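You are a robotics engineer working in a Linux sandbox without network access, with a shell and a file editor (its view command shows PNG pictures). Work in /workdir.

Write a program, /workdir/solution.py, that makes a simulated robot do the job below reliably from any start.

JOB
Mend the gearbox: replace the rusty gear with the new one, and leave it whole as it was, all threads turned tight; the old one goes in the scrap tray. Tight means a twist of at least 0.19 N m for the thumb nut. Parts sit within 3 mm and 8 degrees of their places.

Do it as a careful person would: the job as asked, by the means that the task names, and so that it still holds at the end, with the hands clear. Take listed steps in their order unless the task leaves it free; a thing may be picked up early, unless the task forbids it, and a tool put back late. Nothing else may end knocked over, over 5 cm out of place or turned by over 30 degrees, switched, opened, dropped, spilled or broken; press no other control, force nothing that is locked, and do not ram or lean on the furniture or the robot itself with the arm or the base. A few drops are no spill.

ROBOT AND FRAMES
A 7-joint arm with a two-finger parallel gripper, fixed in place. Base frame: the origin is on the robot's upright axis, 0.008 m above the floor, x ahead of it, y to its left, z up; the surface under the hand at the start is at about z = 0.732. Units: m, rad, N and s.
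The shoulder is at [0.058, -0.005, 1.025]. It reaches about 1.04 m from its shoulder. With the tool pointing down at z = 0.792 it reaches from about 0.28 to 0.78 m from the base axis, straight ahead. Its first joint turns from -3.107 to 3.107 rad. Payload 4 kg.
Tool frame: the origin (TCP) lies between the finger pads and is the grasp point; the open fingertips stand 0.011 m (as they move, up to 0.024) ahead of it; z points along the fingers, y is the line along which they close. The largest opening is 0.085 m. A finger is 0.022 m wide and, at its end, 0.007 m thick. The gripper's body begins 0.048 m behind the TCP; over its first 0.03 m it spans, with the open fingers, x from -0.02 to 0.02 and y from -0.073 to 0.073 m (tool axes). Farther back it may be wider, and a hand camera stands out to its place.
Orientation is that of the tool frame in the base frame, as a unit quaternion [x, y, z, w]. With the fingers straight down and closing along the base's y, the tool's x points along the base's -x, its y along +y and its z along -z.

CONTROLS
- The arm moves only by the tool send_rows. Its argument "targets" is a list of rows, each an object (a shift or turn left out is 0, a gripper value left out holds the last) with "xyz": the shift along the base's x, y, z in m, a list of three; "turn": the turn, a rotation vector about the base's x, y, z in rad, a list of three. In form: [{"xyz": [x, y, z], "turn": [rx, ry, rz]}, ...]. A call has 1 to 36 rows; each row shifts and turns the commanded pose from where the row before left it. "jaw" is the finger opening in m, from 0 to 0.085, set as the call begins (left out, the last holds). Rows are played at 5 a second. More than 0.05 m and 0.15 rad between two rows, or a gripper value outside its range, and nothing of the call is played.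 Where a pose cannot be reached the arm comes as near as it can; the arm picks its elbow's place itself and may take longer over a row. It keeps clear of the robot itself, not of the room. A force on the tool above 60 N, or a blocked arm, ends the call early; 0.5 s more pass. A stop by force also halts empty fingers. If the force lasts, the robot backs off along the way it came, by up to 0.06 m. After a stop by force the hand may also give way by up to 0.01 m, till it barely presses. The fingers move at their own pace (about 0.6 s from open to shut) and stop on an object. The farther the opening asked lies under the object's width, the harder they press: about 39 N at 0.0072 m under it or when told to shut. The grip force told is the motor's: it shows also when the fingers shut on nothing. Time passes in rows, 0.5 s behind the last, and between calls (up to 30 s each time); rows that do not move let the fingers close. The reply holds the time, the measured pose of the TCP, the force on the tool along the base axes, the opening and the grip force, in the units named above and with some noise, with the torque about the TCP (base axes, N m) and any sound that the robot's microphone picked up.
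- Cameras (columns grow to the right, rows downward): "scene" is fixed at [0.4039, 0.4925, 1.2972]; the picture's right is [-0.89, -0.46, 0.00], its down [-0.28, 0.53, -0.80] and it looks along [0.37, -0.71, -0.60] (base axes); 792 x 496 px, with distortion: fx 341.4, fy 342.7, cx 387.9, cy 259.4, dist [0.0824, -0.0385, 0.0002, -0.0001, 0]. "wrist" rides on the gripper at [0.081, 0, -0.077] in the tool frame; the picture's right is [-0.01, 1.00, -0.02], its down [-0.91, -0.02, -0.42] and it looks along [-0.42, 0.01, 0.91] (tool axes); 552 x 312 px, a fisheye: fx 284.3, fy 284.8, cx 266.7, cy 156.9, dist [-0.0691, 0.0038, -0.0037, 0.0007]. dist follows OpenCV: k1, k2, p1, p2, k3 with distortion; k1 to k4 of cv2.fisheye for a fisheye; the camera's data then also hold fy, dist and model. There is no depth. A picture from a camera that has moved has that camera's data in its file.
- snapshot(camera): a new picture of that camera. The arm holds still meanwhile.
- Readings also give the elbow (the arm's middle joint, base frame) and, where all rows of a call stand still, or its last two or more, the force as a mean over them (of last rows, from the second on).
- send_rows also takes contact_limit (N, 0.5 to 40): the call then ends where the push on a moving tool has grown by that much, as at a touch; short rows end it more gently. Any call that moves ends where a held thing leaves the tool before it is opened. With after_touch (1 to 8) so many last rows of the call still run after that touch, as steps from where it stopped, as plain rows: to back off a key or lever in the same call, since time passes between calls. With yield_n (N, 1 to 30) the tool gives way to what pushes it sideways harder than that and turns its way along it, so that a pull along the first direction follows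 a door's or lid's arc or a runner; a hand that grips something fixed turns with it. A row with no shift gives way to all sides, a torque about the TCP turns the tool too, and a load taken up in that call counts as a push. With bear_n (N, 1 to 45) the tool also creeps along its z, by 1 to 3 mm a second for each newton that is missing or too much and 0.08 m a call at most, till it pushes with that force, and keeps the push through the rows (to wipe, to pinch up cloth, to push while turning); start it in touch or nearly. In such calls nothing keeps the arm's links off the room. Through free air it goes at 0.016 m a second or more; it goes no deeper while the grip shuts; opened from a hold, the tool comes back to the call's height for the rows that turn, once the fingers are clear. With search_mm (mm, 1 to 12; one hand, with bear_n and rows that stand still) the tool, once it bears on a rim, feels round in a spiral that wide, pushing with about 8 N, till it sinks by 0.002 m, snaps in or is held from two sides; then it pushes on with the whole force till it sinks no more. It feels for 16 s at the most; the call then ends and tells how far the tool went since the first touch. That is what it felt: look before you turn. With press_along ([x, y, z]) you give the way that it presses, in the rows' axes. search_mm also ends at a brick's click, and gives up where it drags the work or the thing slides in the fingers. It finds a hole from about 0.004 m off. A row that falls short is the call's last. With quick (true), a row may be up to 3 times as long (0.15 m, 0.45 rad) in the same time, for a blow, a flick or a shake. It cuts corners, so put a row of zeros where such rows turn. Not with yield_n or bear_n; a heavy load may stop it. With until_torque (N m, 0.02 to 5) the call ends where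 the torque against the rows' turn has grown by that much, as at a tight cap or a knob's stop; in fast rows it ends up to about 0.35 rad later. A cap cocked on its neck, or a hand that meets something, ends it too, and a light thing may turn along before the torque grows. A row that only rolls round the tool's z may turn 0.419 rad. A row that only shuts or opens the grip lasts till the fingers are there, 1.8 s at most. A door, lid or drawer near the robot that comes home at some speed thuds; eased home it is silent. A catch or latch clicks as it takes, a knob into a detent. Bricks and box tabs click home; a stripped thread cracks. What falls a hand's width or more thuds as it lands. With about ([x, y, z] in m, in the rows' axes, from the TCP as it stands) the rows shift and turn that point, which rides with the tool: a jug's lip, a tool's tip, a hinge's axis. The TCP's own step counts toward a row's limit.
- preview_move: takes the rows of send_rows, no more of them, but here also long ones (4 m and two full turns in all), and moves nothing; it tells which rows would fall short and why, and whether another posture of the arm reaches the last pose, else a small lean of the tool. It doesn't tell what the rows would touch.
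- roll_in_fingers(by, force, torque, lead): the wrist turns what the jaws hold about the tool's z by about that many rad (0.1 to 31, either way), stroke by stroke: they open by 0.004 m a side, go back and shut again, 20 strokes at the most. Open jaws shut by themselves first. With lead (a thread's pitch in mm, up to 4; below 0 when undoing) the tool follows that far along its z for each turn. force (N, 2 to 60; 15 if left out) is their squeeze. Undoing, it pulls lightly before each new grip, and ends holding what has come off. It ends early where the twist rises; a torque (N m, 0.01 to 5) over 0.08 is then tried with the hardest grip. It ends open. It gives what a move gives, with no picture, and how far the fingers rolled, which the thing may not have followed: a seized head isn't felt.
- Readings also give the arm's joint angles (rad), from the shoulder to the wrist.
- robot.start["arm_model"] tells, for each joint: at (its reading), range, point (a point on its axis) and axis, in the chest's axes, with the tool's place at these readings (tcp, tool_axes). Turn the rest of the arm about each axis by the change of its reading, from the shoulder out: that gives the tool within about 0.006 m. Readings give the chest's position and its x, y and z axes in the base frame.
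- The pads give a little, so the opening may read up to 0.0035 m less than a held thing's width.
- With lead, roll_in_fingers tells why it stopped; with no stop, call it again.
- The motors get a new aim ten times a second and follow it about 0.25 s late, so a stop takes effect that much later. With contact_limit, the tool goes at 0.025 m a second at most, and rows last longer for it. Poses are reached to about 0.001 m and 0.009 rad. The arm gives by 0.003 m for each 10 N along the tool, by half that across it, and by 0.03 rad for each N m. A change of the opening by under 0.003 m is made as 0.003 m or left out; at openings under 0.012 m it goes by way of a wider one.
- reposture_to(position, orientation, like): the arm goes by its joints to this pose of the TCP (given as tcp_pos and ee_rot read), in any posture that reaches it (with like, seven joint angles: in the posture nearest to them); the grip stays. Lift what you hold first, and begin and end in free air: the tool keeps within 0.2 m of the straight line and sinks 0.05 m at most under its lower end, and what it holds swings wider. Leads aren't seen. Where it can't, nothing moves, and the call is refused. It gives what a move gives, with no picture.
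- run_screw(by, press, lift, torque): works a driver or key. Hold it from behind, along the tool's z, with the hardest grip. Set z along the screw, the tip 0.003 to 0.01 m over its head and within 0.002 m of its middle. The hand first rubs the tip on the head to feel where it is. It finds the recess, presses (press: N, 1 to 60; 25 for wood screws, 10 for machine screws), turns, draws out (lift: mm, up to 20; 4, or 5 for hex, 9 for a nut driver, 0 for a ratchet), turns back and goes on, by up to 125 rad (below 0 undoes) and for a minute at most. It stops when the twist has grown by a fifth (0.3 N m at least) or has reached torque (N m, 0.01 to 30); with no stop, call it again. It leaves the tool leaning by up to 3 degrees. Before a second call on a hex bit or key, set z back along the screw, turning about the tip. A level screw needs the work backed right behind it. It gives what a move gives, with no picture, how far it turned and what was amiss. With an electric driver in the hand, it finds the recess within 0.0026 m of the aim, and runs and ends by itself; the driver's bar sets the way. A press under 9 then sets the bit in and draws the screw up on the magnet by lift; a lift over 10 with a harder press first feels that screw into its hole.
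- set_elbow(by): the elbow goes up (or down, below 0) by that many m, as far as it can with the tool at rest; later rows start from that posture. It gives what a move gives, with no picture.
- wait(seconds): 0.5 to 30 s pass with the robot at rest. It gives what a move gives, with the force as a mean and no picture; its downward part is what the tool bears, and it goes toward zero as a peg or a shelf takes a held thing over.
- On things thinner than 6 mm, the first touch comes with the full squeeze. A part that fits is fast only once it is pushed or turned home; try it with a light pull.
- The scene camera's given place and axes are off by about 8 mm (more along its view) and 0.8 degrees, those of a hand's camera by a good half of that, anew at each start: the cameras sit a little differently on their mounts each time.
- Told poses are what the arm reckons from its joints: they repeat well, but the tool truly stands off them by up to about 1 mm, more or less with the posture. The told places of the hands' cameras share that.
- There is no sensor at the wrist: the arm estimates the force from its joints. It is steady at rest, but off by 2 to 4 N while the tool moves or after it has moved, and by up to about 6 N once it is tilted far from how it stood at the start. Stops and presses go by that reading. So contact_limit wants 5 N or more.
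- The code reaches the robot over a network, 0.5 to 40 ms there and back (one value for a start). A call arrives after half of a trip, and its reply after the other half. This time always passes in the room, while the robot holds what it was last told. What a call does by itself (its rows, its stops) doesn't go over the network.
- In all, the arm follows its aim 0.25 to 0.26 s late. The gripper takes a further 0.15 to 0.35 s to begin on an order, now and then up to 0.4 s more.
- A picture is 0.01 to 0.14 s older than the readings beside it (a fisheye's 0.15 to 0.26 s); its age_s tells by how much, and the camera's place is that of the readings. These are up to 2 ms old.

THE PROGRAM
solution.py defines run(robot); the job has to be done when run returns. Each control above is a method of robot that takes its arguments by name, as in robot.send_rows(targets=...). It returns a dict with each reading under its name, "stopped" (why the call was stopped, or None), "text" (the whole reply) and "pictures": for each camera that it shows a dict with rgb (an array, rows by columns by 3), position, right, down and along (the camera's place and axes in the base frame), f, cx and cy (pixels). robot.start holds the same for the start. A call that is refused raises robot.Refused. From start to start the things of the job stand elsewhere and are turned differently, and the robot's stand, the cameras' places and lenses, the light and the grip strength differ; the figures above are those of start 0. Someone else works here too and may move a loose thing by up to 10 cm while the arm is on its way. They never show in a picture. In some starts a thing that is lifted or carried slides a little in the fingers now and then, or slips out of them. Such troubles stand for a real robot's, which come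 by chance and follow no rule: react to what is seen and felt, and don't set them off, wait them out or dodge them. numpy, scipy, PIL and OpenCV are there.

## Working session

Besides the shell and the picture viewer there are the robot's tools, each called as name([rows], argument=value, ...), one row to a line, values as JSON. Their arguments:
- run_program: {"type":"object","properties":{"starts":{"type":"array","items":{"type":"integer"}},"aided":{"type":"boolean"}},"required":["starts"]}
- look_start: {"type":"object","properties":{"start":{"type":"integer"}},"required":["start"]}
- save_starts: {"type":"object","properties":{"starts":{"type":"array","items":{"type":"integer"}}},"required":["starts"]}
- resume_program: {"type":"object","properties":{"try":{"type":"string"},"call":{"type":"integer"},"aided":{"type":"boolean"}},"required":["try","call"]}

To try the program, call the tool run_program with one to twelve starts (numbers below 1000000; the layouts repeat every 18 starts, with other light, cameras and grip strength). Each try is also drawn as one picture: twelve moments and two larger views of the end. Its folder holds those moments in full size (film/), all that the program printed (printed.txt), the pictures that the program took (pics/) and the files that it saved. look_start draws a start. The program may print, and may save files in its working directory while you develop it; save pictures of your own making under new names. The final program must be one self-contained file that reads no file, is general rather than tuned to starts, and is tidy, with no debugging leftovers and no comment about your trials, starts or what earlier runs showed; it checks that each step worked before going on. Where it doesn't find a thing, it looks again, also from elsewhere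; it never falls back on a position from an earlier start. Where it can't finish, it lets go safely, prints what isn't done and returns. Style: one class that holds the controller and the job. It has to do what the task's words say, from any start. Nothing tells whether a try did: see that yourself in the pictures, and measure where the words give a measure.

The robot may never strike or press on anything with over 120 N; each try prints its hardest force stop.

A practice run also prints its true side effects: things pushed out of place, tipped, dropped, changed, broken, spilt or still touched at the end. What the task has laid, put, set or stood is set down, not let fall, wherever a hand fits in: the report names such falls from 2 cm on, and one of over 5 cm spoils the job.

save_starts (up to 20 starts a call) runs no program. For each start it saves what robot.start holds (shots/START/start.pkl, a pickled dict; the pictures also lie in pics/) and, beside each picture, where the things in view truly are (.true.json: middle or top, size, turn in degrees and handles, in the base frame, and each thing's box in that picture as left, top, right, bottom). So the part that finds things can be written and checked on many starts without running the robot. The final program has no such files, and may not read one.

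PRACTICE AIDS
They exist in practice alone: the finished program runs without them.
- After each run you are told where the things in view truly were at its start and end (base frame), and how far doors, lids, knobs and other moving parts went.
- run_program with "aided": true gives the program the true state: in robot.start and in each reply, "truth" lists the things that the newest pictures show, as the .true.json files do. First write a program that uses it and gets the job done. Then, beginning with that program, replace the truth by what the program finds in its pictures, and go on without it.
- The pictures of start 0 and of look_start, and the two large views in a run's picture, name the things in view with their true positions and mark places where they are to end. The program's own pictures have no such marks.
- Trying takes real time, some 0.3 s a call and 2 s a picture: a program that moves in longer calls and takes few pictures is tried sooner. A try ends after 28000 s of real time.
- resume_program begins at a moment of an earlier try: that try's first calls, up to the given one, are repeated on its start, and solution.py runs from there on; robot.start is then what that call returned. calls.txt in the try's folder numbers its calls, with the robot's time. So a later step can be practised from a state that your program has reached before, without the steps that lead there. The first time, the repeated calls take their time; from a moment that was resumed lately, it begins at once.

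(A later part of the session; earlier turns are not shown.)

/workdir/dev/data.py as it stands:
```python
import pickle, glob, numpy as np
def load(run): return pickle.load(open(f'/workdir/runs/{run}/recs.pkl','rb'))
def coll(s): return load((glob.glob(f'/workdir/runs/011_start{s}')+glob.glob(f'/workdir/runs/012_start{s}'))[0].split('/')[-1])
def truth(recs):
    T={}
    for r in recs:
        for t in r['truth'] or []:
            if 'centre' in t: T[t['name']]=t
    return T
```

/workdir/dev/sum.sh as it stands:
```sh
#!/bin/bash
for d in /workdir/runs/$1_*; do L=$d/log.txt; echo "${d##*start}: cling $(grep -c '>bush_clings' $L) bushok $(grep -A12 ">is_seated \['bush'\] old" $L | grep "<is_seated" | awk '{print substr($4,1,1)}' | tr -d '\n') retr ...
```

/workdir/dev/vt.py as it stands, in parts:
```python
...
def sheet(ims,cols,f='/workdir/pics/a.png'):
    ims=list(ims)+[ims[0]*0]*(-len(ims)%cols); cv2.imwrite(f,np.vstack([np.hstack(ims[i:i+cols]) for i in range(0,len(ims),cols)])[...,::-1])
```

```bash
cd /workdir; cat dev/lg.sh dev/k.py; ls runs | grep 053; for s in 164 174 158; do echo == $s; grep -n 'draw_off\|bush_clings\|is_seated\|scrap\|slip' runs/*053_start$s/log.txt | head -50 | cut -c1-170; done
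```

```text
#!/bin/bash
# lg.sh run from-call to-call : compact log
awk -v a=$2 -v b=$3 '{c=substr($1,2)+0} c>=a&&c<=b' /workdir/runs/$1/log.txt | grep -v "snap\|>hunt\|>locate\|>grip_on\|see_held\|>sight\|>held_sq" | sed 's/j3,7 [-0-9.]* [-0-9.]*//; s/tz [-0-9.]* //; s/000000000[0-9]*//; s/stopped: //; s/, /,/g; s/^\[\([0-9]*\) [0-9]*\]/\1/; s/  */ /g; s/contact_limit/cl/; s/aimerr/e/; s/ {}//' | awk '/ fit /{f=$0; next} {if(f!=""){print f; f=""} print}' | cut -c1-${4:-135}
from vt import *
ims=[]
for a in sys.argv[1:]:
    run,*idx=a.split(':'); R=load(run)
    for i in idx: ims.append(np.asarray(R[int(i)]['pic']['rgb']).astype(np.uint8))
sheet(ims,3)
053_start157
053_start158
053_start159
053_start160
053_start161
053_start164
053_start167
053_start168
053_start169
053_start173
053_start174
053_start200
== 164
263:[123 373]   >draw_off_shaft [] old gear
267:[124 375]    >bush_clings [] old gear
275:[125 375]    <bush_clings False
279:[128 387] !draw_off_shaft InterruptedError('the old gear slipped out of the fingers')
280:[128 387] !pick InterruptedError('the old gear slipped out of the fingers')
281:[128 387] !discard_old_gear InterruptedError('the old gear slipped out of the fingers')
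316:[145 435]  >scrap [] old gear
373:[161 464] !scrap RuntimeError('the old gear could not be set into the tray')
== 174
308:[126 390]   >draw_off_shaft [] old gear
312:[127 391]    >bush_clings [] old gear
320:[128 391]    <bush_clings True
322:[129 397]    >bush_clings [] old gear
330:[130 397]    <bush_clings False
336:[135 412]    >is_seated ['bush'] old gear
339:[135 412]    <is_seated False
346:[141 430]    >is_seated ['bush'] old gear
349:[141 430]    <is_seated False
356:[147 448]    >is_seated ['bush'] old gear
359:[147 448]    <is_seated False
366:[153 466]    >is_seated ['bush'] old gear
369:[153 466]    <is_seated False
376:[159 484]    >is_seated ['bush'] old gear
379:[159 484]    <is_seated False
386:[165 502]    >is_seated ['bush'] old gear
389:[165 502]    <is_seated False
394:[168 510]  >scrap [] old gear
451:[184 538] !scrap RuntimeError('the old gear could not be set into the tray')
== 158
262:[122 349]   >draw_off_shaft [] old gear
266:[123 351]    >bush_clings [] old gear
274:[124 351]    <bush_clings True
276:[125 356]    >bush_clings [] old gear
284:[126 356]    <bush_clings True
286:[127 362]    >bush_clings [] old gear
294:[128 362]    <bush_clings True
296:[129 368]    >bush_clings [] old gear
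304:[130 368]    <bush_clings True
306:[131 373]    >bush_clings [] old gear
314:[132 373]    <bush_clings False
320:[137 388]    >is_seated ['bush'] old gear
323:[137 388]    <is_seated False
330:[143 406]    >is_seated ['bush'] old gear
333:[143 406]    <is_seated False
340:[149 423]    >is_seated ['bush'] old gear
343:[149 423]    <is_seated False
350:[155 441]    >is_seated ['bush'] old gear
353:[155 441]    <is_seated False
360:[161 459]    >is_seated ['bush'] old gear
363:[161 459]    <is_seated False
370:[167 477]    >is_seated ['bush'] old gear
373:[167 477]    <is_seated False
378:[170 484]  >scrap [] old gear
419:[180 505]  >is_seated ['washer'] 
422:[180 505]    <is_seated True
423:[180 505]  >is_seated ['bush'] 
426:[180 505]    <is_seated False
429:[182 511]  >is_seated ['bush'] 
432:[182 511]    <is_seated False
435:[184 518]  >is_seated ['bush'] 
438:[184 518]    <is_seated False
1070:[533 1604]  >is_seated ['bush'] 
1073:[533 1604]    <is_seated True
1210:[569 1696]  >is_seated ['new gear'] 
1215:[569 1696]    <is_seated True
1281:[586 1737]  >is_seated ['rod'] 
1284:[586 1737]    <is_seated True
1333:[601 1769]  >is_seated ['cover'] 
1336:[601 1769]    <is_seated True
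```

```bash
cd /workdir; dev/lg.sh 053_start174 122 170 170; grep -n snap runs/053_start174/log.txt | sed -n 1,200p | awk -F: '$1>300 && $1<400' | cut -c1-100
```

```text
122 send 16 {'jaw': 0.038} p [680.3,266.0,812.2] e [-0.3,-0.3,-0.1] f [-2.1,0.9,2.3] w 0.0384 
123 fit RUSTY 1 q 0.87 d [-0.2,-0.0,-0.0,-0.0,-0.0,13.4] at [686.3,269.7,752.0]
124 send 5 p [681.5,266.0,805.6] e [0.1,-0.2,0.1] f [0.0,-0.6,1.6] w 0.0384 
125 send 10 {'cl': 6} p [681.6,266.5,785.7] e [0.2,0.3,0.2] f [1.5,0.5,1.7] w 0.0384 
126 send 1 {'jaw': 0.0} p [681.4,266.7,785.5] e [0.0,0.5,-0.0] f [1.1,0.6,0.7] w 0.0301 
126 >draw_off_shaft [] old gear
126 >lift [] old gear
127 send 6 {'cl': 9} p [681.4,266.4,795.7] e [0.0,0.2,0.4] f [0.2,1.0,-0.9] w 0.0301 
127 <lift True
127 >bush_clings [] old gear
128 fit RUSTY 1 q 0.64 d [-1.5,0.7,-1.4,0.0,3.0,0.1] at [678.7,263.3,751.6]
128 in hand [-0.6,0.5,-0.3,-0.0,0.5,-0.8]
128 [([0.685,0.27,0.771],1)]
128 <bush_clings True
129 send 24 p [681.4,266.3,795.5] e [0.0,0.1,0.2] f [0.1,0.2,-0.4] w 0.0301 
129 >bush_clings [] old gear
130 fit RUSTY 1 q 0.58 d [-3.2,0.4,1.2,0.8,7.0,-0.6] at [681.9,265.2,754.8]
130 in hand [-0.1,0.3,-0.5,-0.0,0.6,-1.6]
130 [([0.685,0.27,0.761],0)]
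130 <bush_clings False
131 send 7 p [681.6,266.7,809.3] e [0.2,0.5,1.0] f [-0.4,0.5,0.4] w 0.0301 
132 send 36 p [681.5,265.7,808.6] e [0.1,-0.5,0.3] f [1.4,0.5,2.5] w 0.0301 
133 send 7 p [681.2,266.0,834.3] e [-0.2,-0.2,-0.0] f [0.7,0.3,-1.6] w 0.0301 
134 send 11 p [637.6,326.8,845.7] e [0.3,-0.1,-0.6] f [1.0,-0.1,1.9] w 0.0301 
135 >is_seated ['bush'] old gear
135 fit BUSH 1 q 0.37 d [0.1,0.2,0.4,-0.2,0.2,0.0] at [685.4,269.5,750.9]
135 <is_seated False
136 send 11 p [681.4,265.7,833.5] e [0.0,-0.5,-0.8] f [1.9,-0.7,2.0] w 0.0301 
137 send 11 {'cl': 6} p [681.9,266.2,807.4] e [0.5,-0.0,-0.9] f [-0.3,-0.6,1.2] w 0.0301 
138 send 36 p [681.6,265.8,808.2] e [0.2,-0.4,-0.1] f [1.4,-0.3,0.2] w 0.0301 
139 send 7 p [681.6,265.8,833.9] e [0.2,-0.4,-0.4] f [0.0,1.2,-1.2] w 0.0301 
140 send 11 p [638.1,326.5,846.1] e [0.8,-0.4,-0.2] f [-1.9,-0.6,1.6] w 0.0301 
141 >is_seated ['bush'] old gear
141 fit BUSH 1 q 0.43 d [-0.0,0.1,-0.2,-0.1,0.1,0.0] at [685.3,269.5,750.1]
141 <is_seated False
142 send 11 p [682.1,266.0,833.7] e [0.7,-0.2,-0.6] f [-0.1,-0.7,0.6] w 0.0301 
143 send 11 {'cl': 6} p [681.8,266.1,808.0] e [0.4,-0.1,-0.3] f [1.4,1.1,1.5] w 0.0301 
144 send 36 p [681.5,266.2,808.2] e [0.1,-0.0,-0.1] f [1.3,0.5,1.2] w 0.0301 
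145 send 7 p [682.5,265.5,834.0] e [1.1,-0.7,-0.3] f [0.5,1.4,-1.7] w 0.0301 
146 send 11 p [637.6,326.5,845.9] e [0.3,-0.4,-0.4] f [0.0,0.7,-1.1] w 0.0301 
147 >is_seated ['bush'] old gear
147 fit BUSH 1 q 0.36 d [0.2,0.0,0.4,-0.1,0.2,-0.0] at [685.2,269.2,751.2]
147 <is_seated False
148 send 11 p [681.5,265.9,833.8] e [0.1,-0.3,-0.5] f [1.4,0.8,0.4] w 0.0301 
149 send 11 {'cl': 6} p [681.7,266.4,807.7] e [0.3,0.2,-0.6] f [2.8,-1.3,0.2] w 0.0301 
150 send 36 p [681.9,266.1,807.7] e [0.5,-0.1,-0.6] f [-0.9,1.2,-0.3] w 0.0301 
151 send 7 p [681.8,266.6,833.8] e [0.4,0.4,-0.5] f [0.4,0.3,-1.2] w 0.0301 
152 send 11 p [637.6,327.0,846.2] e [0.3,0.1,-0.1] f [1.8,-1.2,-0.5] w 0.0301 
153 >is_seated ['bush'] old gear
153 fit BUSH 1 q 0.24 d [0.1,0.2,0.7,-0.2,0.1,-0.0] at [685.6,269.5,751.3]
153 <is_seated False
154 send 11 p [682.4,266.1,834.3] e [1.0,-0.1,-0.0] f [-1.6,0.4,0.5] w 0.0301 
155 send 11 {'cl': 6} p [681.8,266.3,807.4] e [0.4,0.1,-0.9] f [0.3,0.4,0.9] w 0.0301 
156 send 36 p [681.8,266.1,807.5] e [0.4,-0.1,-0.8] f [3.3,0.6,0.5] w 0.0301 
157 send 7 p [682.0,265.1,833.6] e [0.6,-1.1,-0.7] f [0.1,0.5,0.1] w 0.0301 
158 send 11 p [638.0,326.7,846.1] e [0.7,-0.2,-0.2] f [1.8,0.0,0.1] w 0.0301 
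159 >is_seated ['bush'] old gear
159 fit BUSH 1 q 0.33 d [0.2,0.0,0.3,-0.1,0.2,-0.0] at [685.3,269.6,750.9]
159 <is_seated False
160 send 11 p [682.3,266.1,833.7] e [0.9,-0.1,-0.6] f [0.0,-0.7,1.1] w 0.0301 
161 send 11 {'cl': 6} p [682.0,266.4,808.0] e [0.6,0.2,-0.3] f [0.9,0.5,0.8] w 0.0301 
162 send 36 p [681.8,266.4,806.8] e [0.4,0.2,-1.5] f [-1.1,-0.5,-0.3] w 0.0301 
163 send 7 p [682.2,266.4,833.8] e [0.8,0.2,-0.5] f [0.9,-1.6,-0.4] w 0.0301 
164 send 11 p [637.2,327.1,845.4] e [-0.1,0.2,-0.9] f [1.8,0.5,1.6] w 0.0301 
165 >is_seated ['bush'] old gear
165 fit BUSH 1 q 0.22 d [0.1,0.2,0.8,-0.2,0.1,-0.0] at [685.2,269.6,751.2]
165 <is_seated False
166 send 11 p [681.7,266.3,833.2] e [0.3,0.1,-1.1] f [-0.8,-0.8,0.0] w 0.0301 
167 send 11 {'cl': 6} p [682.1,266.4,808.0] e [0.7,0.2,-0.3] f [0.9,1.4,2.1] w 0.0301 
168 send 7 p [681.8,266.4,833.7] e [0.4,0.2,-0.6] f [0.1,-0.4,-0.9] w 0.0301 
168 <pick True
168 >scrap [] old gear
169 send 21 p [757.6,-14.7,824.6] e [0.6,0.5,-1.1] f [-0.5,-1.4,0.3] w 0.0301 
170 fit RUSTY 1 q 0.66 d [-2.6,-1.0,2.5,-2.9,4.9,-0.7] at [759.3,-13.5,788.1]
170 in hand [0.2,0.1,-0.8,-0.0,0.7,-1.4]
170 fit TRAY 1 q 0.2 d [-0.7,-0.6,0.0,0.0,0.0,-1.6] at [762.9,-15.3,732.2]
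170 <sight True
313:[128 391]   snap 26
323:[130 397]   snap 27
335:[135 412]   snap 28
345:[141 430]   snap 29
355:[147 448]   snap 30
365:[153 466]   snap 31
375:[159 484]   snap 32
385:[165 502]   snap 33
396:[170 515]   snap 34
```

```bash
cd /workdir; for s in 164 158; do grep -n snap runs/053_start$s/log.txt | awk -F: '$1>255 && $1<445' | cut -c1-100; done; grep -n "BUSH\|WASHER\|RUSTY" src/vision.py; cat runs/053_start158/printed.txt | head -30
```

```text
268:[125 375]   snap 26
285:[131 394]   snap 27
287:[133 398]   snap 28
295:[135 401]   snap 29
298:[137 406]   snap 30
300:[139 412]   snap 31
306:[141 427]   snap 32
318:[147 441]   snap 33
332:[151 447]   snap 34
346:[155 453]   snap 35
360:[159 460]   snap 36
377:[163 470]   snap 37
386:[167 477]   snap 38
395:[171 483]   snap 39
404:[175 490]   snap 40
413:[179 498]   snap 41
267:[124 351]   snap 26
277:[126 356]   snap 27
287:[128 362]   snap 28
297:[130 368]   snap 29
307:[132 373]   snap 30
319:[137 388]   snap 31
329:[143 406]   snap 32
339:[149 423]   snap 33
349:[155 441]   snap 34
359:[161 459]   snap 35
369:[167 477]   snap 36
380:[172 489]   snap 37
397:[178 501]   snap 38
418:[180 505]   snap 39
428:[182 511]   snap 40
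434:[184 518]   snap 41
202:RUSTY_GEAR = model([disc(0, 0, 25.5, 0, 7, 'f'), disc(0, 0, 24, 0, 8), disc(0, 0, 24, -0.5, 0, 'u'),
205:WASHER = model([disc(0, 0, 15, 0, 3, 'tb'), disc(0, 0, 4.4, 0, 3, hole=True)], room=0.055,
207:BUSH = model([disc(0, 0, 6.4, 0, 20, 'tb'), disc(0, 0, 4.4, 0, 20, 'tb', hole=True)], room=0.05,
The gearbox is mended.
sim 2087.4 real 3434 calls 724
```

```bash
cd /workdir; sed -n 180,215p src/vision.py; cd dev; python3 k.py 053_start174:26:27:28:30:33:34 053_start158:30:31:36:37:39:40
```

```text
# tint: the colour of the face at that height; turns: the yaws to try in a search; room: the free radius that the
# part needs on the table; lean: how far the hand can lean back, camera up, as it sets the part down; vivid: how well
# its hue stands out, from 0 to 1; pinches: the first is for fitting the part, the others for when it has fallen.
OPEN_CASE = model([box(-100, 100, -65, 65, 0, 8, 'tb'), box(-79, 69, -39.7, 39.7, 8, 42.5),
                   box(-75.2, 65.2, -36.3, 36.3, 10, 42.5, hole=True), disc(-57, 0, 5.9, 10, 58.6),
                   disc(-57, 0, 12, 10, 27, ''), disc(-20, 0, 4, 10, 39, ''), box(22, 108, -8, 8, 16, 27, ''),
                   *[disc(x, y, 10.5, 8, 42.3) for x, y in STUDS], *[disc(x, y, 2.5, 42, 60.7) for x, y in STUDS]])
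SHUT_CASE = model(COVER_SOLIDS, OPEN_CASE, 42.5 * MM, tint=purple, face=45.7 * MM, turns=np.radians(range(0, 360, 4)))
COVER = model(COVER_SOLIDS, tint=purple, face=3.2 * MM, turns=np.radians(range(0, 360, 3)), room=0.1,
              pinches=[pinch(5, 11, 19.5, 33.2, 48)])
NUT = model([disc(0, 0, 7, 0, 6, 's'), disc(0, 0, 13, 6, 15, 'tb'), disc(0, 0, 3.2, 0, 15, 'db', hole=True)],
            room=0.055, pinches=[pinch(0, 10.5, 16.5, 25.4, 36)])
ROD = model([disc(0, 0, 20, 0, 8, 'tb'), box(15, 42, -4.5, 4.5, 0, 8), disc(46, 0, 8.6, 0, 8, 'tb'),
             disc(0, 0, 16, -1, 8, hole=True), disc(46, 0, 4.7, -1, 8, hole=True)],
            turns=np.radians(range(0, 360, 4)), room=0.075,
            pinches=[pinch(0, 4, 21, 39.6, 44), pinch(0, 4, 21, 39.6, 52), pinch(46, 4, 22, 17, 27),
                     pinch(0, 4, 24, 8, 26, UP), pinch(17.3, 4, 13, 74.5, 84, np.array([1.0, 0, 0]))])
GEAR = model([disc(0, 0, 25.5, 0, 7, 'f'), disc(0, 0, 24, 0, 8, ''), disc(0, 0, 24, -0.5, 0, 'u'), teeth(30, 26.7, 4.5),
              disc(6, 0, 14.7, 8, 16.9, 'c'), disc(6, 0, 13.7, 8, 17.9, ''),
              disc(0, 0, 6.7, -0.5, 17.9, 'du', hole=True)],
             tint=grey, face=7 * MM, turns=np.radians(range(0, 360, 15)), room=0.06, lean=1.25, vivid=0.4,
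             pinches=[pinch(6, 13.5, 20, 30.1, 38), pinch(0, 4, 18, 53, 66)])
RUSTY_GEAR = model([disc(0, 0, 25.5, 0, 7, 'f'), disc(0, 0, 24, 0, 8), disc(0, 0, 24, -0.5, 0, 'u'),
                    disc(6, 0, 15, 8, 17.9), disc(0, 0, 6.45, -0.5, 17.9, 'tu', hole=True)],
                   turns=GEAR.turns, room=GEAR.room, vivid=0.5, pinches=GEAR.pinches)
WASHER = model([disc(0, 0, 15, 0, 3, 'tb'), disc(0, 0, 4.4, 0, 3, hole=True)], room=0.055,
               pinches=[pinch(0, 2, 22, 29.8, 38)])
BUSH = model([disc(0, 0, 6.4, 0, 20, 'tb'), disc(0, 0, 4.4, 0, 20, 'tb', hole=True)], room=0.05,
             pinches=[pinch(0, 10, 20, 12.4, 24)])
TRAY = model([box(-54.8, 54.8, -54.8, 54.8, 0, 25, 'tb'), box(-52, 52, -52, 52, 3, 25, '', hole=True)], tint=red,
             face=3 * MM, turns=np.radians(range(0, 90, 4)))


def fingertip(opening):
    """How far the fingertips stand ahead of the TCP."""
    return np.interp(opening / MM, [8, 26, 36, 56, 70, 85], [25, 24.4, 23.6, 20.5, 17, 11.5]) * MM
```

View /workdir/pics/a.png

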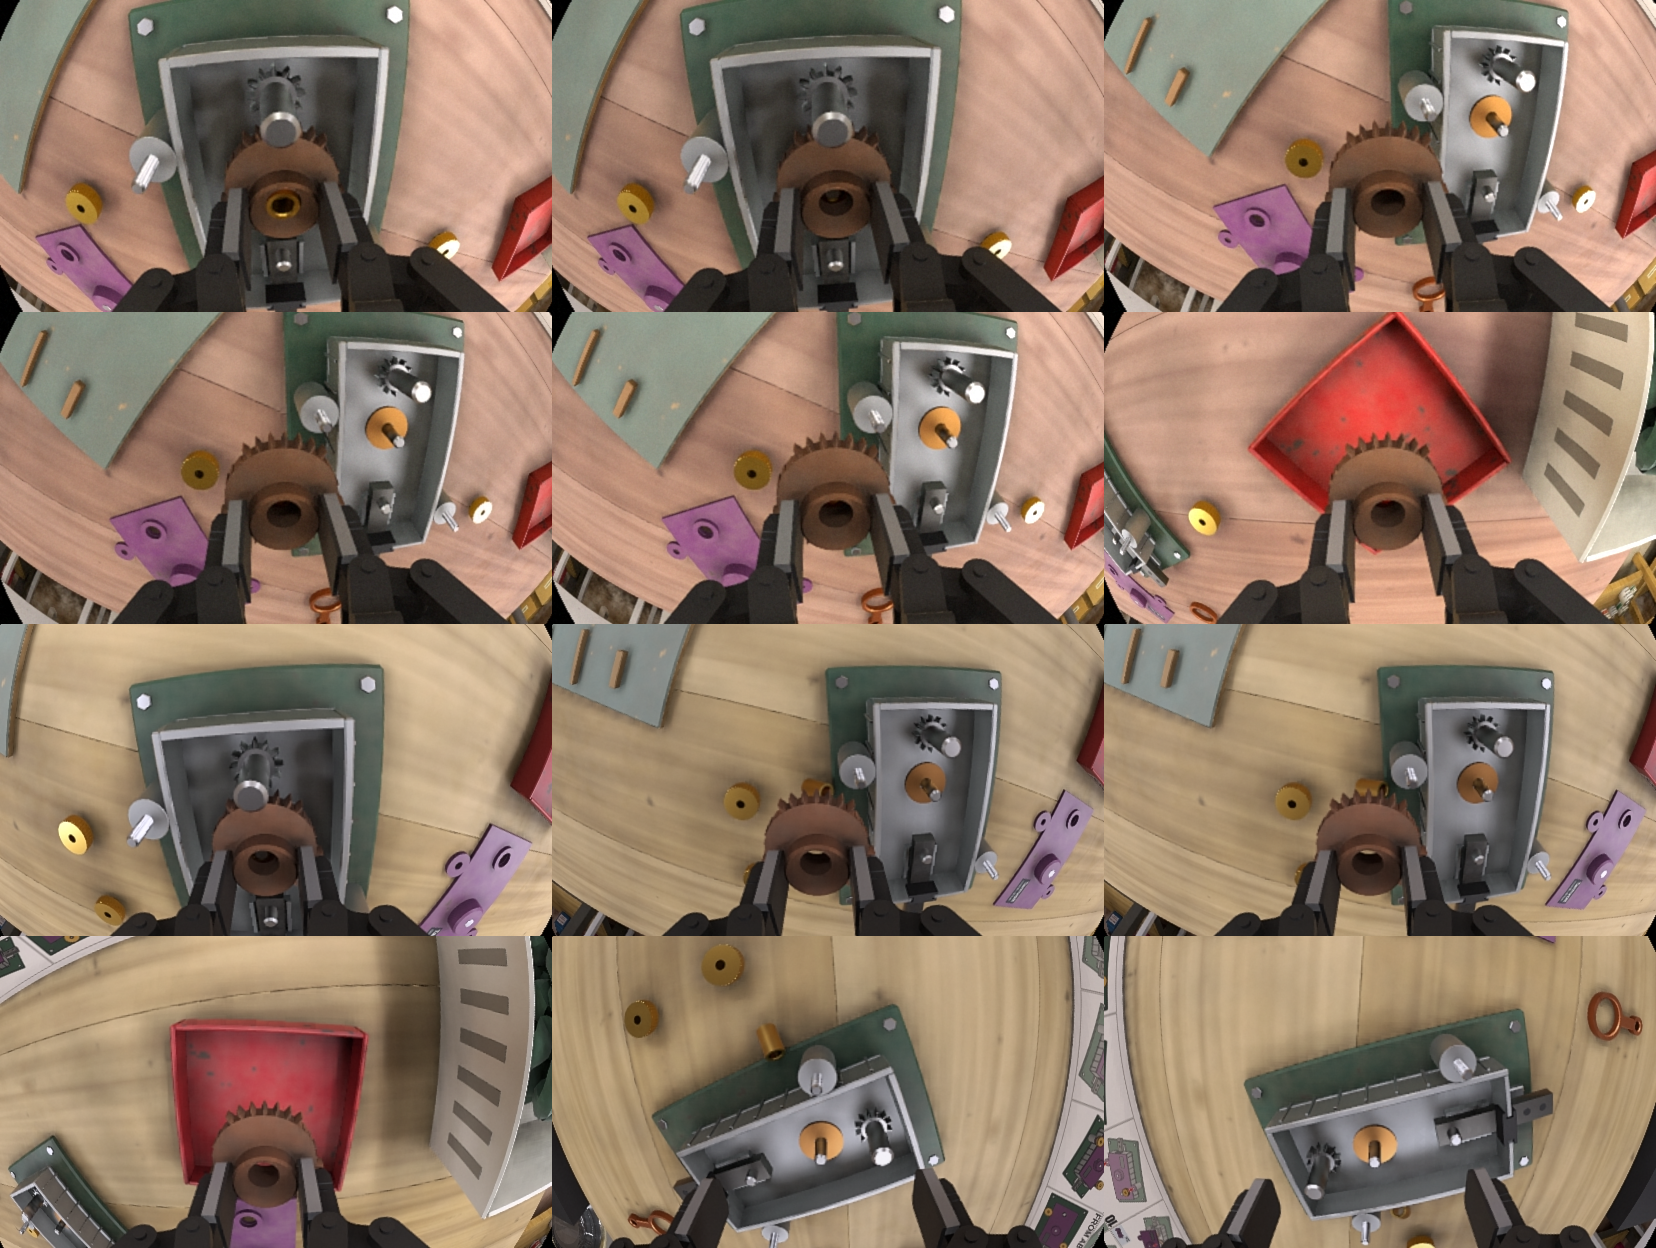

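```bash
cd /workdir/dev; diff job_051.py ../src/job.py; for r in 044 045 046 047 048 049 050; do echo $r $(./sum.sh $r 2>/dev/null | awk '{print $1 $3 $5}' | tr '\n' ' '); done; ls ../runs/053_start158; cat ../runs/053_start158/*.txt | grep -i 'side eff\|fell\|drop' | head
```

```text
48c48
<     """Poses from start to goal, one for each row, that keep the last joint off its ends."""
---
>     """Poses from start to goal, one for each row, that keep the last joint off its ends and the elbow bent."""
52c52,53
<     rows = max(np.linalg.norm(shift) / step, (abs(yaw) + np.linalg.norm(lean)) / 0.14)
---
>     swing = WRIST * (np.linalg.norm(lean) + abs(yaw) * max(tilt_of(start), tilt_of(goal)))
>     rows = max(np.linalg.norm(shift) / step + swing / 0.04, (abs(yaw) + np.linalg.norm(lean)) / 0.14)
62c63
<         poses.append(pose)
---
>         poses.append(drawn_in(pose, max(stretch(start), stretch(goal), EASY_STRETCH)))
262,269c263,277
<         """Into the posture from which the hand can roll freely both ways."""
<         pose = hand_at(SHOULDER + [0.5, 0, 0.035])
<         if self.aim[2, 3] < pose[2, 3] - 0.05:
<             self.move(drawn_in(raised(self.aim, 0.06)), drawn_in(raised(self.aim, pose[2, 3] - self.aim[2, 3]), 0.62))
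<         quaternion = Rotation.from_matrix(pose[:3, :3] @ HAND_TO_TOOL).as_quat()
<         self.note(self.robot.reposture_to(position=pose[:3, 3].tolist(), orientation=quaternion.tolist(),
<                                           like=[0, 0.7, 0, 1.6, 0, 0.8, 0]))
<         self.aim = self.hand
---
>         """Into the posture from which the hand can roll freely both ways, if the arm finds a way there."""
>         rise = SHOULDER[2] + 0.035 - self.aim[2, 3]
>         if rise > 0.05:
>             self.move(drawn_in(raised(self.aim, 0.06)), drawn_in(raised(self.aim, rise), 0.62))
>         for distance in (0.5, 0.45, 0.55, 0.4):
>             pose = hand_at(SHOULDER + [distance, 0, 0.035])
>             quaternion = Rotation.from_matrix(pose[:3, :3] @ HAND_TO_TOOL).as_quat()
>             try:
>                 self.note(self.robot.reposture_to(position=pose[:3, 3].tolist(), orientation=quaternion.tolist(),
>                                                   like=[0, 0.7, 0, 1.6, 0, 0.8, 0]))
>                 self.aim = self.hand
>                 return
>             except self.robot.Refused:
>                 self.straighten_elbow()
>                 self.move(pose)
826c834
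<             except InterruptedError as trouble:
---
>             except (InterruptedError, self.robot.Refused) as trouble:
827a836
>                 self.aim = self.hand
896,900d904
<         try:
<             if self.held:
<                 self.park()
<         except (InterruptedError, RuntimeError) as trouble:
<             print(trouble)
912c916
<         except (RuntimeError, self.robot.Refused) as trouble:
---
>         except RuntimeError as trouble:
914c918,923
<         self.stand_clear()
---
>         for finish in (self.park, self.stand_clear) if self.held else (self.stand_clear,):
>             try:
>                 finish()
>             except (InterruptedError, RuntimeError, self.robot.Refused) as trouble:
>                 print(trouble)
>                 self.aim = self.hand
044 81:0retry
045 108:0retry
046 108:3T 89:2T 90:3T 91:5T 92:2T 93:3T 94:3T 95:6T 96:2T 97:3T 98:5T 99:3T
047 108:5T 112:2T 113:1T 114:3T 115:3T 116:5T 117:4T 118:1T 119:3T 120:2T 121:3T 122:3T
048 115:1T 118:2T 123:2T 124:4T 125:5T 126:3T 127:2T 128:5T 129:5T 130:5T 131:3T 132:1T
049 133:2T 134:3T 135:7T 136:1T 137:2T 138:1T 139:5T 140:6T 141:5T 142:3T 143:1T 144:1T
050 145:3T 146:1T 147:7T 148:3T 149:3T 150:7T 151:6T 152:1T 153:3T 154:3T 155:4T 156:1T
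calls.txt
film
film.png
log.txt
pics
printed.txt
recs.pkl
solution.py
```

```bash
cd /workdir; dev/lg.sh 053_start158 121 140 170;  dev/lg.sh 053_start164 121 150 170; cat dev/tail.py
```

```text
121 send 9 {'cl': 6} p [552.7,79.3,792.4] e [-0.1,0.2,0.0] f [-1.6,0.6,0.4] w 0.0385 
122 send 1 {'jaw': 0.0} p [552.4,79.7,792.2] e [-0.4,0.6,-0.2] f [-2.3,1.7,0.2] w 0.0299 
122 >draw_off_shaft [] old gear
122 >lift [] old gear
123 send 6 {'cl': 9} p [552.7,79.5,803.0] e [-0.1,0.4,-0.2] f [-3.4,1.0,-2.4] w 0.0299 
123 <lift True
123 >bush_clings [] old gear
124 fit RUSTY 1 q 0.63 d [-2.0,0.6,0.1,0.4,5.6,-1.2] at [552.1,78.6,761.9]
124 in hand [-0.3,0.6,-0.1,0.0,0.2,1.1]
124 [([0.559,0.084,0.779],0)]
124 <bush_clings True
125 send 24 p [552.6,79.5,803.3] e [-0.2,0.4,0.1] f [-3.0,0.7,-2.5] w 0.0299 
125 >bush_clings [] old gear
126 fit RUSTY 1 q 0.64 d [-1.2,0.0,-0.9,1.0,2.2,-1.6] at [549.5,77.4,759.6]
126 in hand [-0.2,0.5,-0.4,0.0,0.3,2.2]
126 [([0.559,0.084,0.779],0)]
126 <bush_clings True
127 send 24 p [552.5,79.4,803.2] e [-0.3,0.3,0.0] f [-4.0,2.8,-1.7] w 0.0299 
127 >bush_clings [] old gear
128 fit RUSTY 1 q 0.6 d [-0.7,-0.2,-1.4,0.3,2.1,-1.2] at [548.5,77.4,758.8]
128 in hand [-0.1,0.5,-0.6,0.1,0.4,2.8]
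128 [([0.559,0.084,0.779],0)]
128 <bush_clings True
129 send 24 p [552.6,79.4,803.2] e [-0.2,0.3,0.0] f [-3.9,2.8,-1.8] w 0.0299 
129 >bush_clings [] old gear
130 fit RUSTY 1 q 0.53 d [-0.5,-0.5,-1.5,0.0,1.7,-1.2] at [547.2,77.1,758.4]
130 in hand [0.2,0.4,-0.8,0.1,0.4,3.2]
130 [([0.559,0.084,0.779],0)]
130 <bush_clings True
131 send 24 p [552.7,79.5,803.2] e [-0.1,0.4,0.0] f [-2.2,2.0,-0.7] w 0.0299 
131 >bush_clings [] old gear
132 fit RUSTY 1 q 0.82 d [-1.8,-0.1,-1.6,0.1,6.5,0.3] at [556.7,81.3,767.4]
132 in hand [0.3,0.4,-0.9,0.1,0.4,3.4]
132 [([0.559,0.084,0.77],0)]
132 <bush_clings False
133 send 7 p [552.8,78.9,816.1] e [0.0,-0.2,-0.1] f [-2.0,1.2,-2.5] w 0.0299 
134 send 36 p [552.8,79.1,815.7] e [0.0,0.0,-0.5] f [-2.7,1.5,-0.8] w 0.0299 
135 send 7 p [552.7,79.4,842.1] e [-0.1,0.3,-0.1] f [-1.2,0.1,-3.8] w 0.0299 
136 send 11 p [521.9,147.5,854.4] e [0.7,0.4,0.2] f [-0.8,0.4,-1.6] w 0.0299 
137 >is_seated ['bush'] old gear
137 fit BUSH 1 q 0.39 d [0.1,0.3,0.9,-0.0,-0.0,0.0] at [558.0,81.9,759.4]
137 <is_seated False
138 send 11 p [553.0,79.1,842.0] e [0.2,0.0,-0.2] f [-2.5,-1.1,-1.8] w 0.0299 
139 send 11 {'cl': 6} p [553.1,79.4,816.2] e [0.3,0.3,0.0] f [-2.1,0.8,-1.7] w 0.0299 
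140 send 36 p [552.7,79.2,816.2] e [-0.1,0.1,0.0] f [-1.2,0.4,-2.6] w 0.0299 
121 send 5 p [687.7,124.1,803.4] e [0.3,-0.1,0.0] f [-1.0,0.5,-1.1] w 0.0384 
122 send 10 {'cl': 6} p [687.4,124.0,783.4] e [-0.0,-0.2,0.0] f [-0.3,1.7,-0.1] w 0.0384 
123 send 1 {'jaw': 0.0} p [687.6,124.1,783.6] e [0.2,-0.1,0.2] f [-0.9,1.9,-0.5] w 0.03 
123 >draw_off_shaft [] old gear
123 >lift [] old gear
124 send 6 {'cl': 9} p [687.3,124.5,794.9] e [-0.1,0.3,0.1] f [0.0,-1.0,-3.4] w 0.03 
124 <lift True
124 >bush_clings [] old gear
125 fit RUSTY 1 q 0.51 d [-1.6,0.5,1.6,0.7,6.2,-0.3] at [687.1,125.7,756.5]
125 in hand [-0.2,0.3,-0.2,0.0,0.3,-0.9]
125 [([0.684,0.129,0.761],0)]
125 <bush_clings False
126 send 7 p [687.0,124.0,808.3] e [-0.4,-0.2,0.5] f [-0.6,0.2,-4.1] w 0.03 
127 send 36 p [687.7,123.7,808.1] e [0.3,-0.5,0.3] f [-1.4,0.6,-2.1] w 0.03 
128 send 7 p [687.3,124.7,834.4] e [-0.1,0.5,0.6] f [-2.0,-0.4,-2.6] w 0.0 stopped in row 7: the held thing left the tool; the commanded pose is now the measured one
128 !draw_off_shaft InterruptedError('the old gear slipped out of the fingers')
128 !pick InterruptedError('the old gear slipped out of the fingers')
128 !discard_old_gear InterruptedError('the old gear slipped out of the fingers')
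129 send 6 p [687.4,124.8,864.5] e [0.1,0.1,0.1] f [-0.2,-0.6,-2.5] w 0.0 
129 >follow_case [] 
130 send 24 {'jaw': 0.085} p [693.4,112.1,920.9] e [-1.1,0.2,-0.4] f [-0.8,0.4,-1.2] w 0.0852 
132 send 18 {'jaw': 0.085} p [693.5,112.4,920.5] e [-1.0,0.5,-0.8] f [-1.2,0.9,-2.5] w 0.0852 
133 fit OPEN 2 q 0.49 d [-0.9,-0.6,-0.0,-0.0,-0.0,-0.0] at [686.1,127.4,731.3]
133 >discard_old_gear [] 
133 >pick ['old gear'] 
134 send 10 {'jaw': 0.085} p [683.4,129.9,880.6] e [-1.3,-0.5,-0.7] f [-0.1,-0.1,-0.4] w 0.0852 
136 send 18 p [685.6,130.6,891.5] e [0.9,0.2,0.2] f [-0.5,-0.3,-2.5] w 0.0852 
138 send 32 p [685.5,130.1,891.5] e [0.8,-0.3,0.2] f [-1.4,-1.4,-1.8] w 0.0852 
139 HUNT old gear 1.02 [685.8,127.2,770.0] tilt 28 [([0.686,0.126,0.775],28)]
139 >reach_for ['old gear'] 
139 PLAN old gear 38 roll 1.87 tilt 0.12 pinch [-6.0,-0.0,-21.0]
140 send 10 {'jaw': 0.038} p [694.4,111.6,823.4] e [0.5,-0.3,-0.6] f [-0.6,0.1,-1.7] w 0.0384 
141 fit RUSTY 1 q 0.66 d [-0.0,-0.2,0.0,0.0,0.0,1.7] at [684.2,129.6,767.0]
142 send 5 p [694.0,111.9,816.9] e [0.2,0.1,0.8] f [0.6,-0.1,-1.1] w 0.0384 
143 send 10 {'cl': 6} p [694.3,112.2,796.5] e [0.5,0.4,0.4] f [-0.9,-0.5,-0.8] w 0.0384 
144 send 1 {'jaw': 0.0} p [694.2,112.1,796.2] e [0.4,0.3,0.1] f [-0.1,-1.1,-0.2] w 0.03 
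144 >lift [] old gear
145 send 11 {'cl': 9} p [694.3,112.3,824.7] e [0.5,0.5,0.6] f [-1.1,-0.7,-4.1] w 0.03 
145 <lift True
145 <pick True
145 >scrap [] old gear
146 send 24 p [834.4,-74.3,829.5] e [0.6,-0.0,0.0] f [-1.4,1.3,-3.7] w 0.03 
147 fit RUSTY 1 q 0.77 d [-4.2,-0.2,2.0,-2.9,-0.6,0.4] at [837.4,-70.9,794.1]
147 in hand [-10.6,0.0,1.9,-3.0,20.6,0.1]
147 fit TRAY 1 q 0.27 d [0.3,0.2,-0.4,-0.0,-0.0,-1.7] at [847.1,-71.5,731.1]
147 <sight True
148 send 5 p [834.8,-75.6,809.3] e [0.5,0.3,0.3] f [-1.2,1.9,-2.9] w 0.03 
149 send 16 {'cl': 6} p [835.5,-76.4,788.3] e [1.2,-0.5,19.3] f [-2.9,-1.2,0.2] w 0.03 stopped in row 9: TOUCH
150 send 9 p [834.5,-75.6,828.7] e [0.2,0.3,-0.3] f [-2.4,0.3,-3.3] w 0.03 


# ======================= development harness =======================
import pickle, time, traceback, functools
LOG = []; RECS = []; G = Record(calls=0, t=0, truth={}, m=None, depth=0)
def dbg(*a):
    LOG.append(f'[{G.calls} {G.t:.0f}] ' + ' '.join(str(x) for x in a))
def r1(a, n=1): return np.round(a, n).tolist()
def six(o): return r1(np.r_[o[:3] * 1e3, np.degrees(o[3:])])
class Proxy:
    def __init__(self, robot): self._r = robot; self.start = robot.start; self.Refused = robot.Refused
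    def __getattr__(self, name):
        f = getattr(self._r, name)
        def call(**kw):
            r = f(**kw); G.calls += 1; G.t = r.get('t', G.t)
            if r.get('truth'):
                G.truth = [t for t in r['truth'] if 'centre' in t and 'foot_top_z' in t]
            if name == 'snapshot':
                m = G.m
                RECS.append(dict(tag=G.stack[-1] if G.stack else '', call=G.calls, pic=r['pictures']['wrist'], truth=r.get('truth'), held=m.held, in_hand=m.in_hand, fitted=set(m.fitted), at=dict(m.at), case=m.case, mount=m.mount,
                                 **{k: m.reading.get(k) for k in ('t', 'tcp_pos', 'ee_rot', 'grip_width', 'joint angles')}))
                dbg('  snap', len(RECS) - 1)
            else:
                o = {k: v for k, v in kw.items() if k not in ('targets', 'position', 'orientation', 'like')}
                extra = [l for l in r['text'].split('\n') if not l.startswith(('t:', 'tcp', 'ee_', 'contact_f', 'wrist_t', 'grip_w', 'grasp', 'joint', 'elbow', 'chest', 'mean f'))]
                dbg('  ', name[:4], len(kw.get('targets', ())), o, 'p', r1(np.array(r['tcp_pos']) * 1e3), 'aimerr', r1((np.array(r['tcp_pos']) - G.m.aim[:3, 3]) * 1e3), 'f', r['contact_force'], 'tz', r['wrist_torque'][2], 'w', r['grip_width'], 'j3,7', r['joint angles'][2], r['joint angles'][6], ' '.join(extra)[:330].replace("the force on the tool changed by as much as was asked; the commanded pose now lies on the row's line, as far along as the tool got", 'TOUCH'))
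            return r
        return call
G.stack = []
_fit = fit
NAMES = {id(v): k for k, v in dict(OPEN=OPEN_CASE, SHUT=SHUT_CASE, COVER=COVER, NUT=NUT, ROD=ROD, GEAR=GEAR, TRAY=TRAY, RUSTY=RUSTY_GEAR, WASHER=WASHER, BUSH=BUSH).items()}
def fit(part, views, mount, anchor, *a, **k):
    f = _fit(part, views, mount, anchor, *a, **k)
    if G.stack[-1:] not in (['find_case'], ['hunt']): dbg('     fit', NAMES.get(id(part)), len(views), 'q', round(f.quality, 2), 'd', six(offset(anchor, f.pose)), 'at', r1(f.pose[:3, 3] * 1e3))
    return f
def TRUE(name):
    key = {'old gear': 'rusty', 'new gear': 'new'}.get(name, name.split()[-1])
    return [(t['centre'], t['tilt']) for t in G.truth if key in t['name'] or key == 'new' and t['name'] == 'gear']
def traced(name):
    f = getattr(GearboxMender, name)
    @functools.wraps(f)
    def g(self, *a, **k):
        dbg(' ' * len(G.stack) + '>' + name, [x for x in a if isinstance(x, str)], self.held or ''); G.stack.append(name)
        try: out = f(self, *a, **k)
        except Exception as e:
            dbg('!' + name, repr(e)); raise
        finally: G.stack.pop()
        if name == 'see_held': dbg('   in hand', six(offset(frame(-THINGS[self.held].pinches[0].tcp), self.in_hand)))
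        if name == 'find_case' and out: dbg('   case', r1(self.case[:3, 3] * 1e3), round(math.degrees(yaw_of(self.case)), 1), 'mount', six(offset(np.eye(4), self.mount)), [(t['centre'], t['foot_top_z'], t['yaw']) for t in G.truth if t['name'] == 'gear case'])
        if name == 'hunt': dbg('   HUNT', a[0], round(out.quality, 2), r1(placed(out.pose, THINGS[a[0]].hull.mean(0)) * 1e3), 'tilt', round(math.degrees(tilt_of(out.pose))), TRUE(a[0]))
        if name == 'bush_clings': dbg('   ', TRUE('bush'))
        if name == 'grip_on' and out[0] is not None and a[0] not in self.fitted: dbg('   PLAN', a[0], round(out[0].opening * 1e3), 'roll', round(roll_of(out[1]), 2), 'tilt', round(tilt_of(out[1]), 2), 'pinch', r1(placed(np.linalg.inv(out[1]) @ self.at[a[0]], out[0].at) * 1e3))
        if name == 'nut_height': dbg('   height', round(out[0] * 1e3, 2))
        if isinstance(out, (bool, np.bool_)): dbg('   <' + name, out)
        if name in ('park', 'scrap', 'is_seated', 'screw_down'): flush()
        return out
    setattr(GearboxMender, name, g)
for _n in TRACE:
    if hasattr(GearboxMender, _n): traced(_n)
def flush():
    open('log.txt', 'w').write('\n'.join(LOG) + '\n')
def run(robot):
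    t0 = time.time()
    G.m = GearboxMender(Proxy(robot))
    try: MAIN(G.m)
    except Exception: print(traceback.format_exc()[-900:]); dbg(traceback.format_exc())
    flush(); pickle.dump(RECS, open('recs.pkl', 'wb')); print('sim', G.t, 'real', round(time.time() - t0), 'calls', G.calls)
```

```bash
cd /workdir/dev; ./lg.sh 053_start174 170 176 170; cat > w1.py <<'E'
from vt import *
for run,idx in (('053_start174',range(25,37)),('053_start158',range(29,33)),('053_start164',range(26,36))):
    R=load(run)
    for i in idx:
        r=R[i]
        print(run[-3:],i,r['call'],[(t['name'],t['centre'],t.get('tilt'),t.get('yaw')) for t in r['truth'] if 'bush' in t['name'] or 'rusty' in t['name']])
ims=[]
for run,idx in (('053_start174',(26,27,28,29,33,34)),('053_start158',(29,30,31)),('053_start164',(26,32,33))):
    R=load(run)
    for i in idx:
        a=np.asarray(R[i]['pic']['rgb']).astype(np.uint8)[160:264,190:374]
        ims.append(cv2.resize(a,(552,312),interpolation=cv2.INTER_CUBIC))
sheet(ims,3)
E
python3 w1.py
```

```text
170 fit RUSTY 1 q 0.66 d [-2.6,-1.0,2.5,-2.9,4.9,-0.7] at [759.3,-13.5,788.1]
170 in hand [0.2,0.1,-0.8,-0.0,0.7,-1.4]
170 fit TRAY 1 q 0.2 d [-0.7,-0.6,0.0,0.0,0.0,-1.6] at [762.9,-15.3,732.2]
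170 <sight True
171 send 5 p [757.7,-16.1,805.0] e [1.0,0.5,-0.6] f [-0.3,0.2,0.6] w 0.0301 
172 send 16 {'cl': 6} p [757.4,-16.0,786.4] e [0.7,0.6,20.8] f [0.6,-1.3,3.0] w 0.0301 stopped in row 7: TOUCH
173 send 9 p [757.1,-16.0,825.5] e [0.4,0.6,-0.1] f [-1.7,-1.2,2.1] w 0.0301 
174 fit RUSTY 1 q 0.63 d [-3.0,-0.8,2.7,-3.0,4.8,-0.7] at [758.8,-15.0,788.7]
174 in hand [0.0,0.2,-1.1,-0.0,0.8,-0.8]
174 fit TRAY 1 q 0.23 d [-0.4,-1.3,0.2,-0.0,0.0,-2.5] at [763.0,-16.5,731.9]
174 <sight True
175 send 5 p [757.3,-16.1,805.6] e [0.6,0.2,-0.3] f [-0.3,0.7,1.4] w 0.0301 
176 send 16 {'cl': 6} p [757.7,-16.1,786.5] e [1.0,0.2,20.6] f [-0.6,-2.7,1.9] w 0.0301 stopped in row 8: TOUCH
174 25 123 [('gear bush', [0.685, 0.27, 0.761], 0, -144.0), ('rusty gear', [0.685, 0.27, 0.76], 0, -144.0)]
174 26 128 [('gear bush', [0.685, 0.27, 0.771], 1, -143.0), ('rusty gear', [0.686, 0.269, 0.77], 0, -143.0)]
174 27 130 [('gear bush', [0.685, 0.27, 0.761], 0, -143.0), ('rusty gear', [0.685, 0.269, 0.77], 0, -143.0)]
174 28 135 [('gear bush', [0.641, 0.331, 0.805], 5, -143.0), ('rusty gear', [0.642, 0.33, 0.82], 0, -143.0)]
174 29 141 [('gear bush', [0.641, 0.331, 0.805], 8, -143.0), ('rusty gear', [0.642, 0.33, 0.82], 0, -143.0)]
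174 30 147 [('gear bush', [0.641, 0.33, 0.806], 1, -142.0), ('rusty gear', [0.642, 0.33, 0.82], 1, -143.0)]
174 31 153 [('gear bush', [0.641, 0.331, 0.806], 1, -142.0), ('rusty gear', [0.642, 0.33, 0.821], 1, -143.0)]
174 32 159 [('gear bush', [0.641, 0.33, 0.806], 1, -142.0), ('rusty gear', [0.642, 0.33, 0.82], 1, -143.0)]
174 33 165 [('gear bush', [0.64, 0.331, 0.805], 2, -142.0), ('rusty gear', [0.641, 0.33, 0.819], 2, -143.0)]
174 34 170 [('gear bush', [0.761, -0.013, 0.784], 2, -167.0), ('rusty gear', [0.762, -0.013, 0.799], 3, -168.0)]
174 35 174 [('gear bush', [0.761, -0.014, 0.785], 3, -167.0), ('rusty gear', [0.762, -0.015, 0.8], 3, -168.0)]
174 36 178 [('gear bush', [0.761, -0.015, 0.786], 4, -168.0), ('rusty gear', [0.762, -0.015, 0.8], 3, -168.0)]
158 29 130 [('gear bush', [0.559, 0.084, 0.779], 0, -153.0), ('rusty gear', [0.559, 0.083, 0.78], 0, -153.0)]
158 30 132 [('gear bush', [0.559, 0.084, 0.77], 0, -153.0), ('rusty gear', [0.559, 0.083, 0.78], 0, -153.0)]
158 31 137 [('gear bush', [0.526, 0.15, 0.752], 52, -167.0), ('rusty gear', [0.528, 0.151, 0.831], 0, -154.0)]
158 32 143 [('gear bush', [0.526, 0.15, 0.752], 52, -167.0), ('rusty gear', [0.528, 0.151, 0.831], 0, -154.0)]
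164 26 125 [('gear bush', [0.684, 0.129, 0.761], 0, -61.0), ('rusty gear', [0.684, 0.13, 0.771], 0, -61.0)]
164 27 131 [('gear bush', [0.685, 0.129, 0.761], 2, -62.0), ('rusty gear', [0.686, 0.126, 0.775], 28, -62.0)]
164 28 133 [('rusty gear', [0.686, 0.126, 0.775], 28, -62.0)]
164 29 135 [('rusty gear', [0.686, 0.126, 0.775], 28, -62.0)]
164 30 137 [('gear bush', [0.685, 0.129, 0.761], 2, -62.0), ('rusty gear', [0.686, 0.126, 0.775], 28, -62.0)]
164 31 139 [('rusty gear', [0.686, 0.126, 0.775], 28, -62.0)]
164 32 141 [('rusty gear', [0.686, 0.126, 0.775], 28, -62.0)]
164 33 147 [('rusty gear', [0.837, -0.07, 0.803], 5, -77.0)]
164 34 151 [('rusty gear', [0.837, -0.071, 0.802], 4, -77.0)]
164 35 155 [('rusty gear', [0.837, -0.072, 0.802], 5, -77.0)]
```

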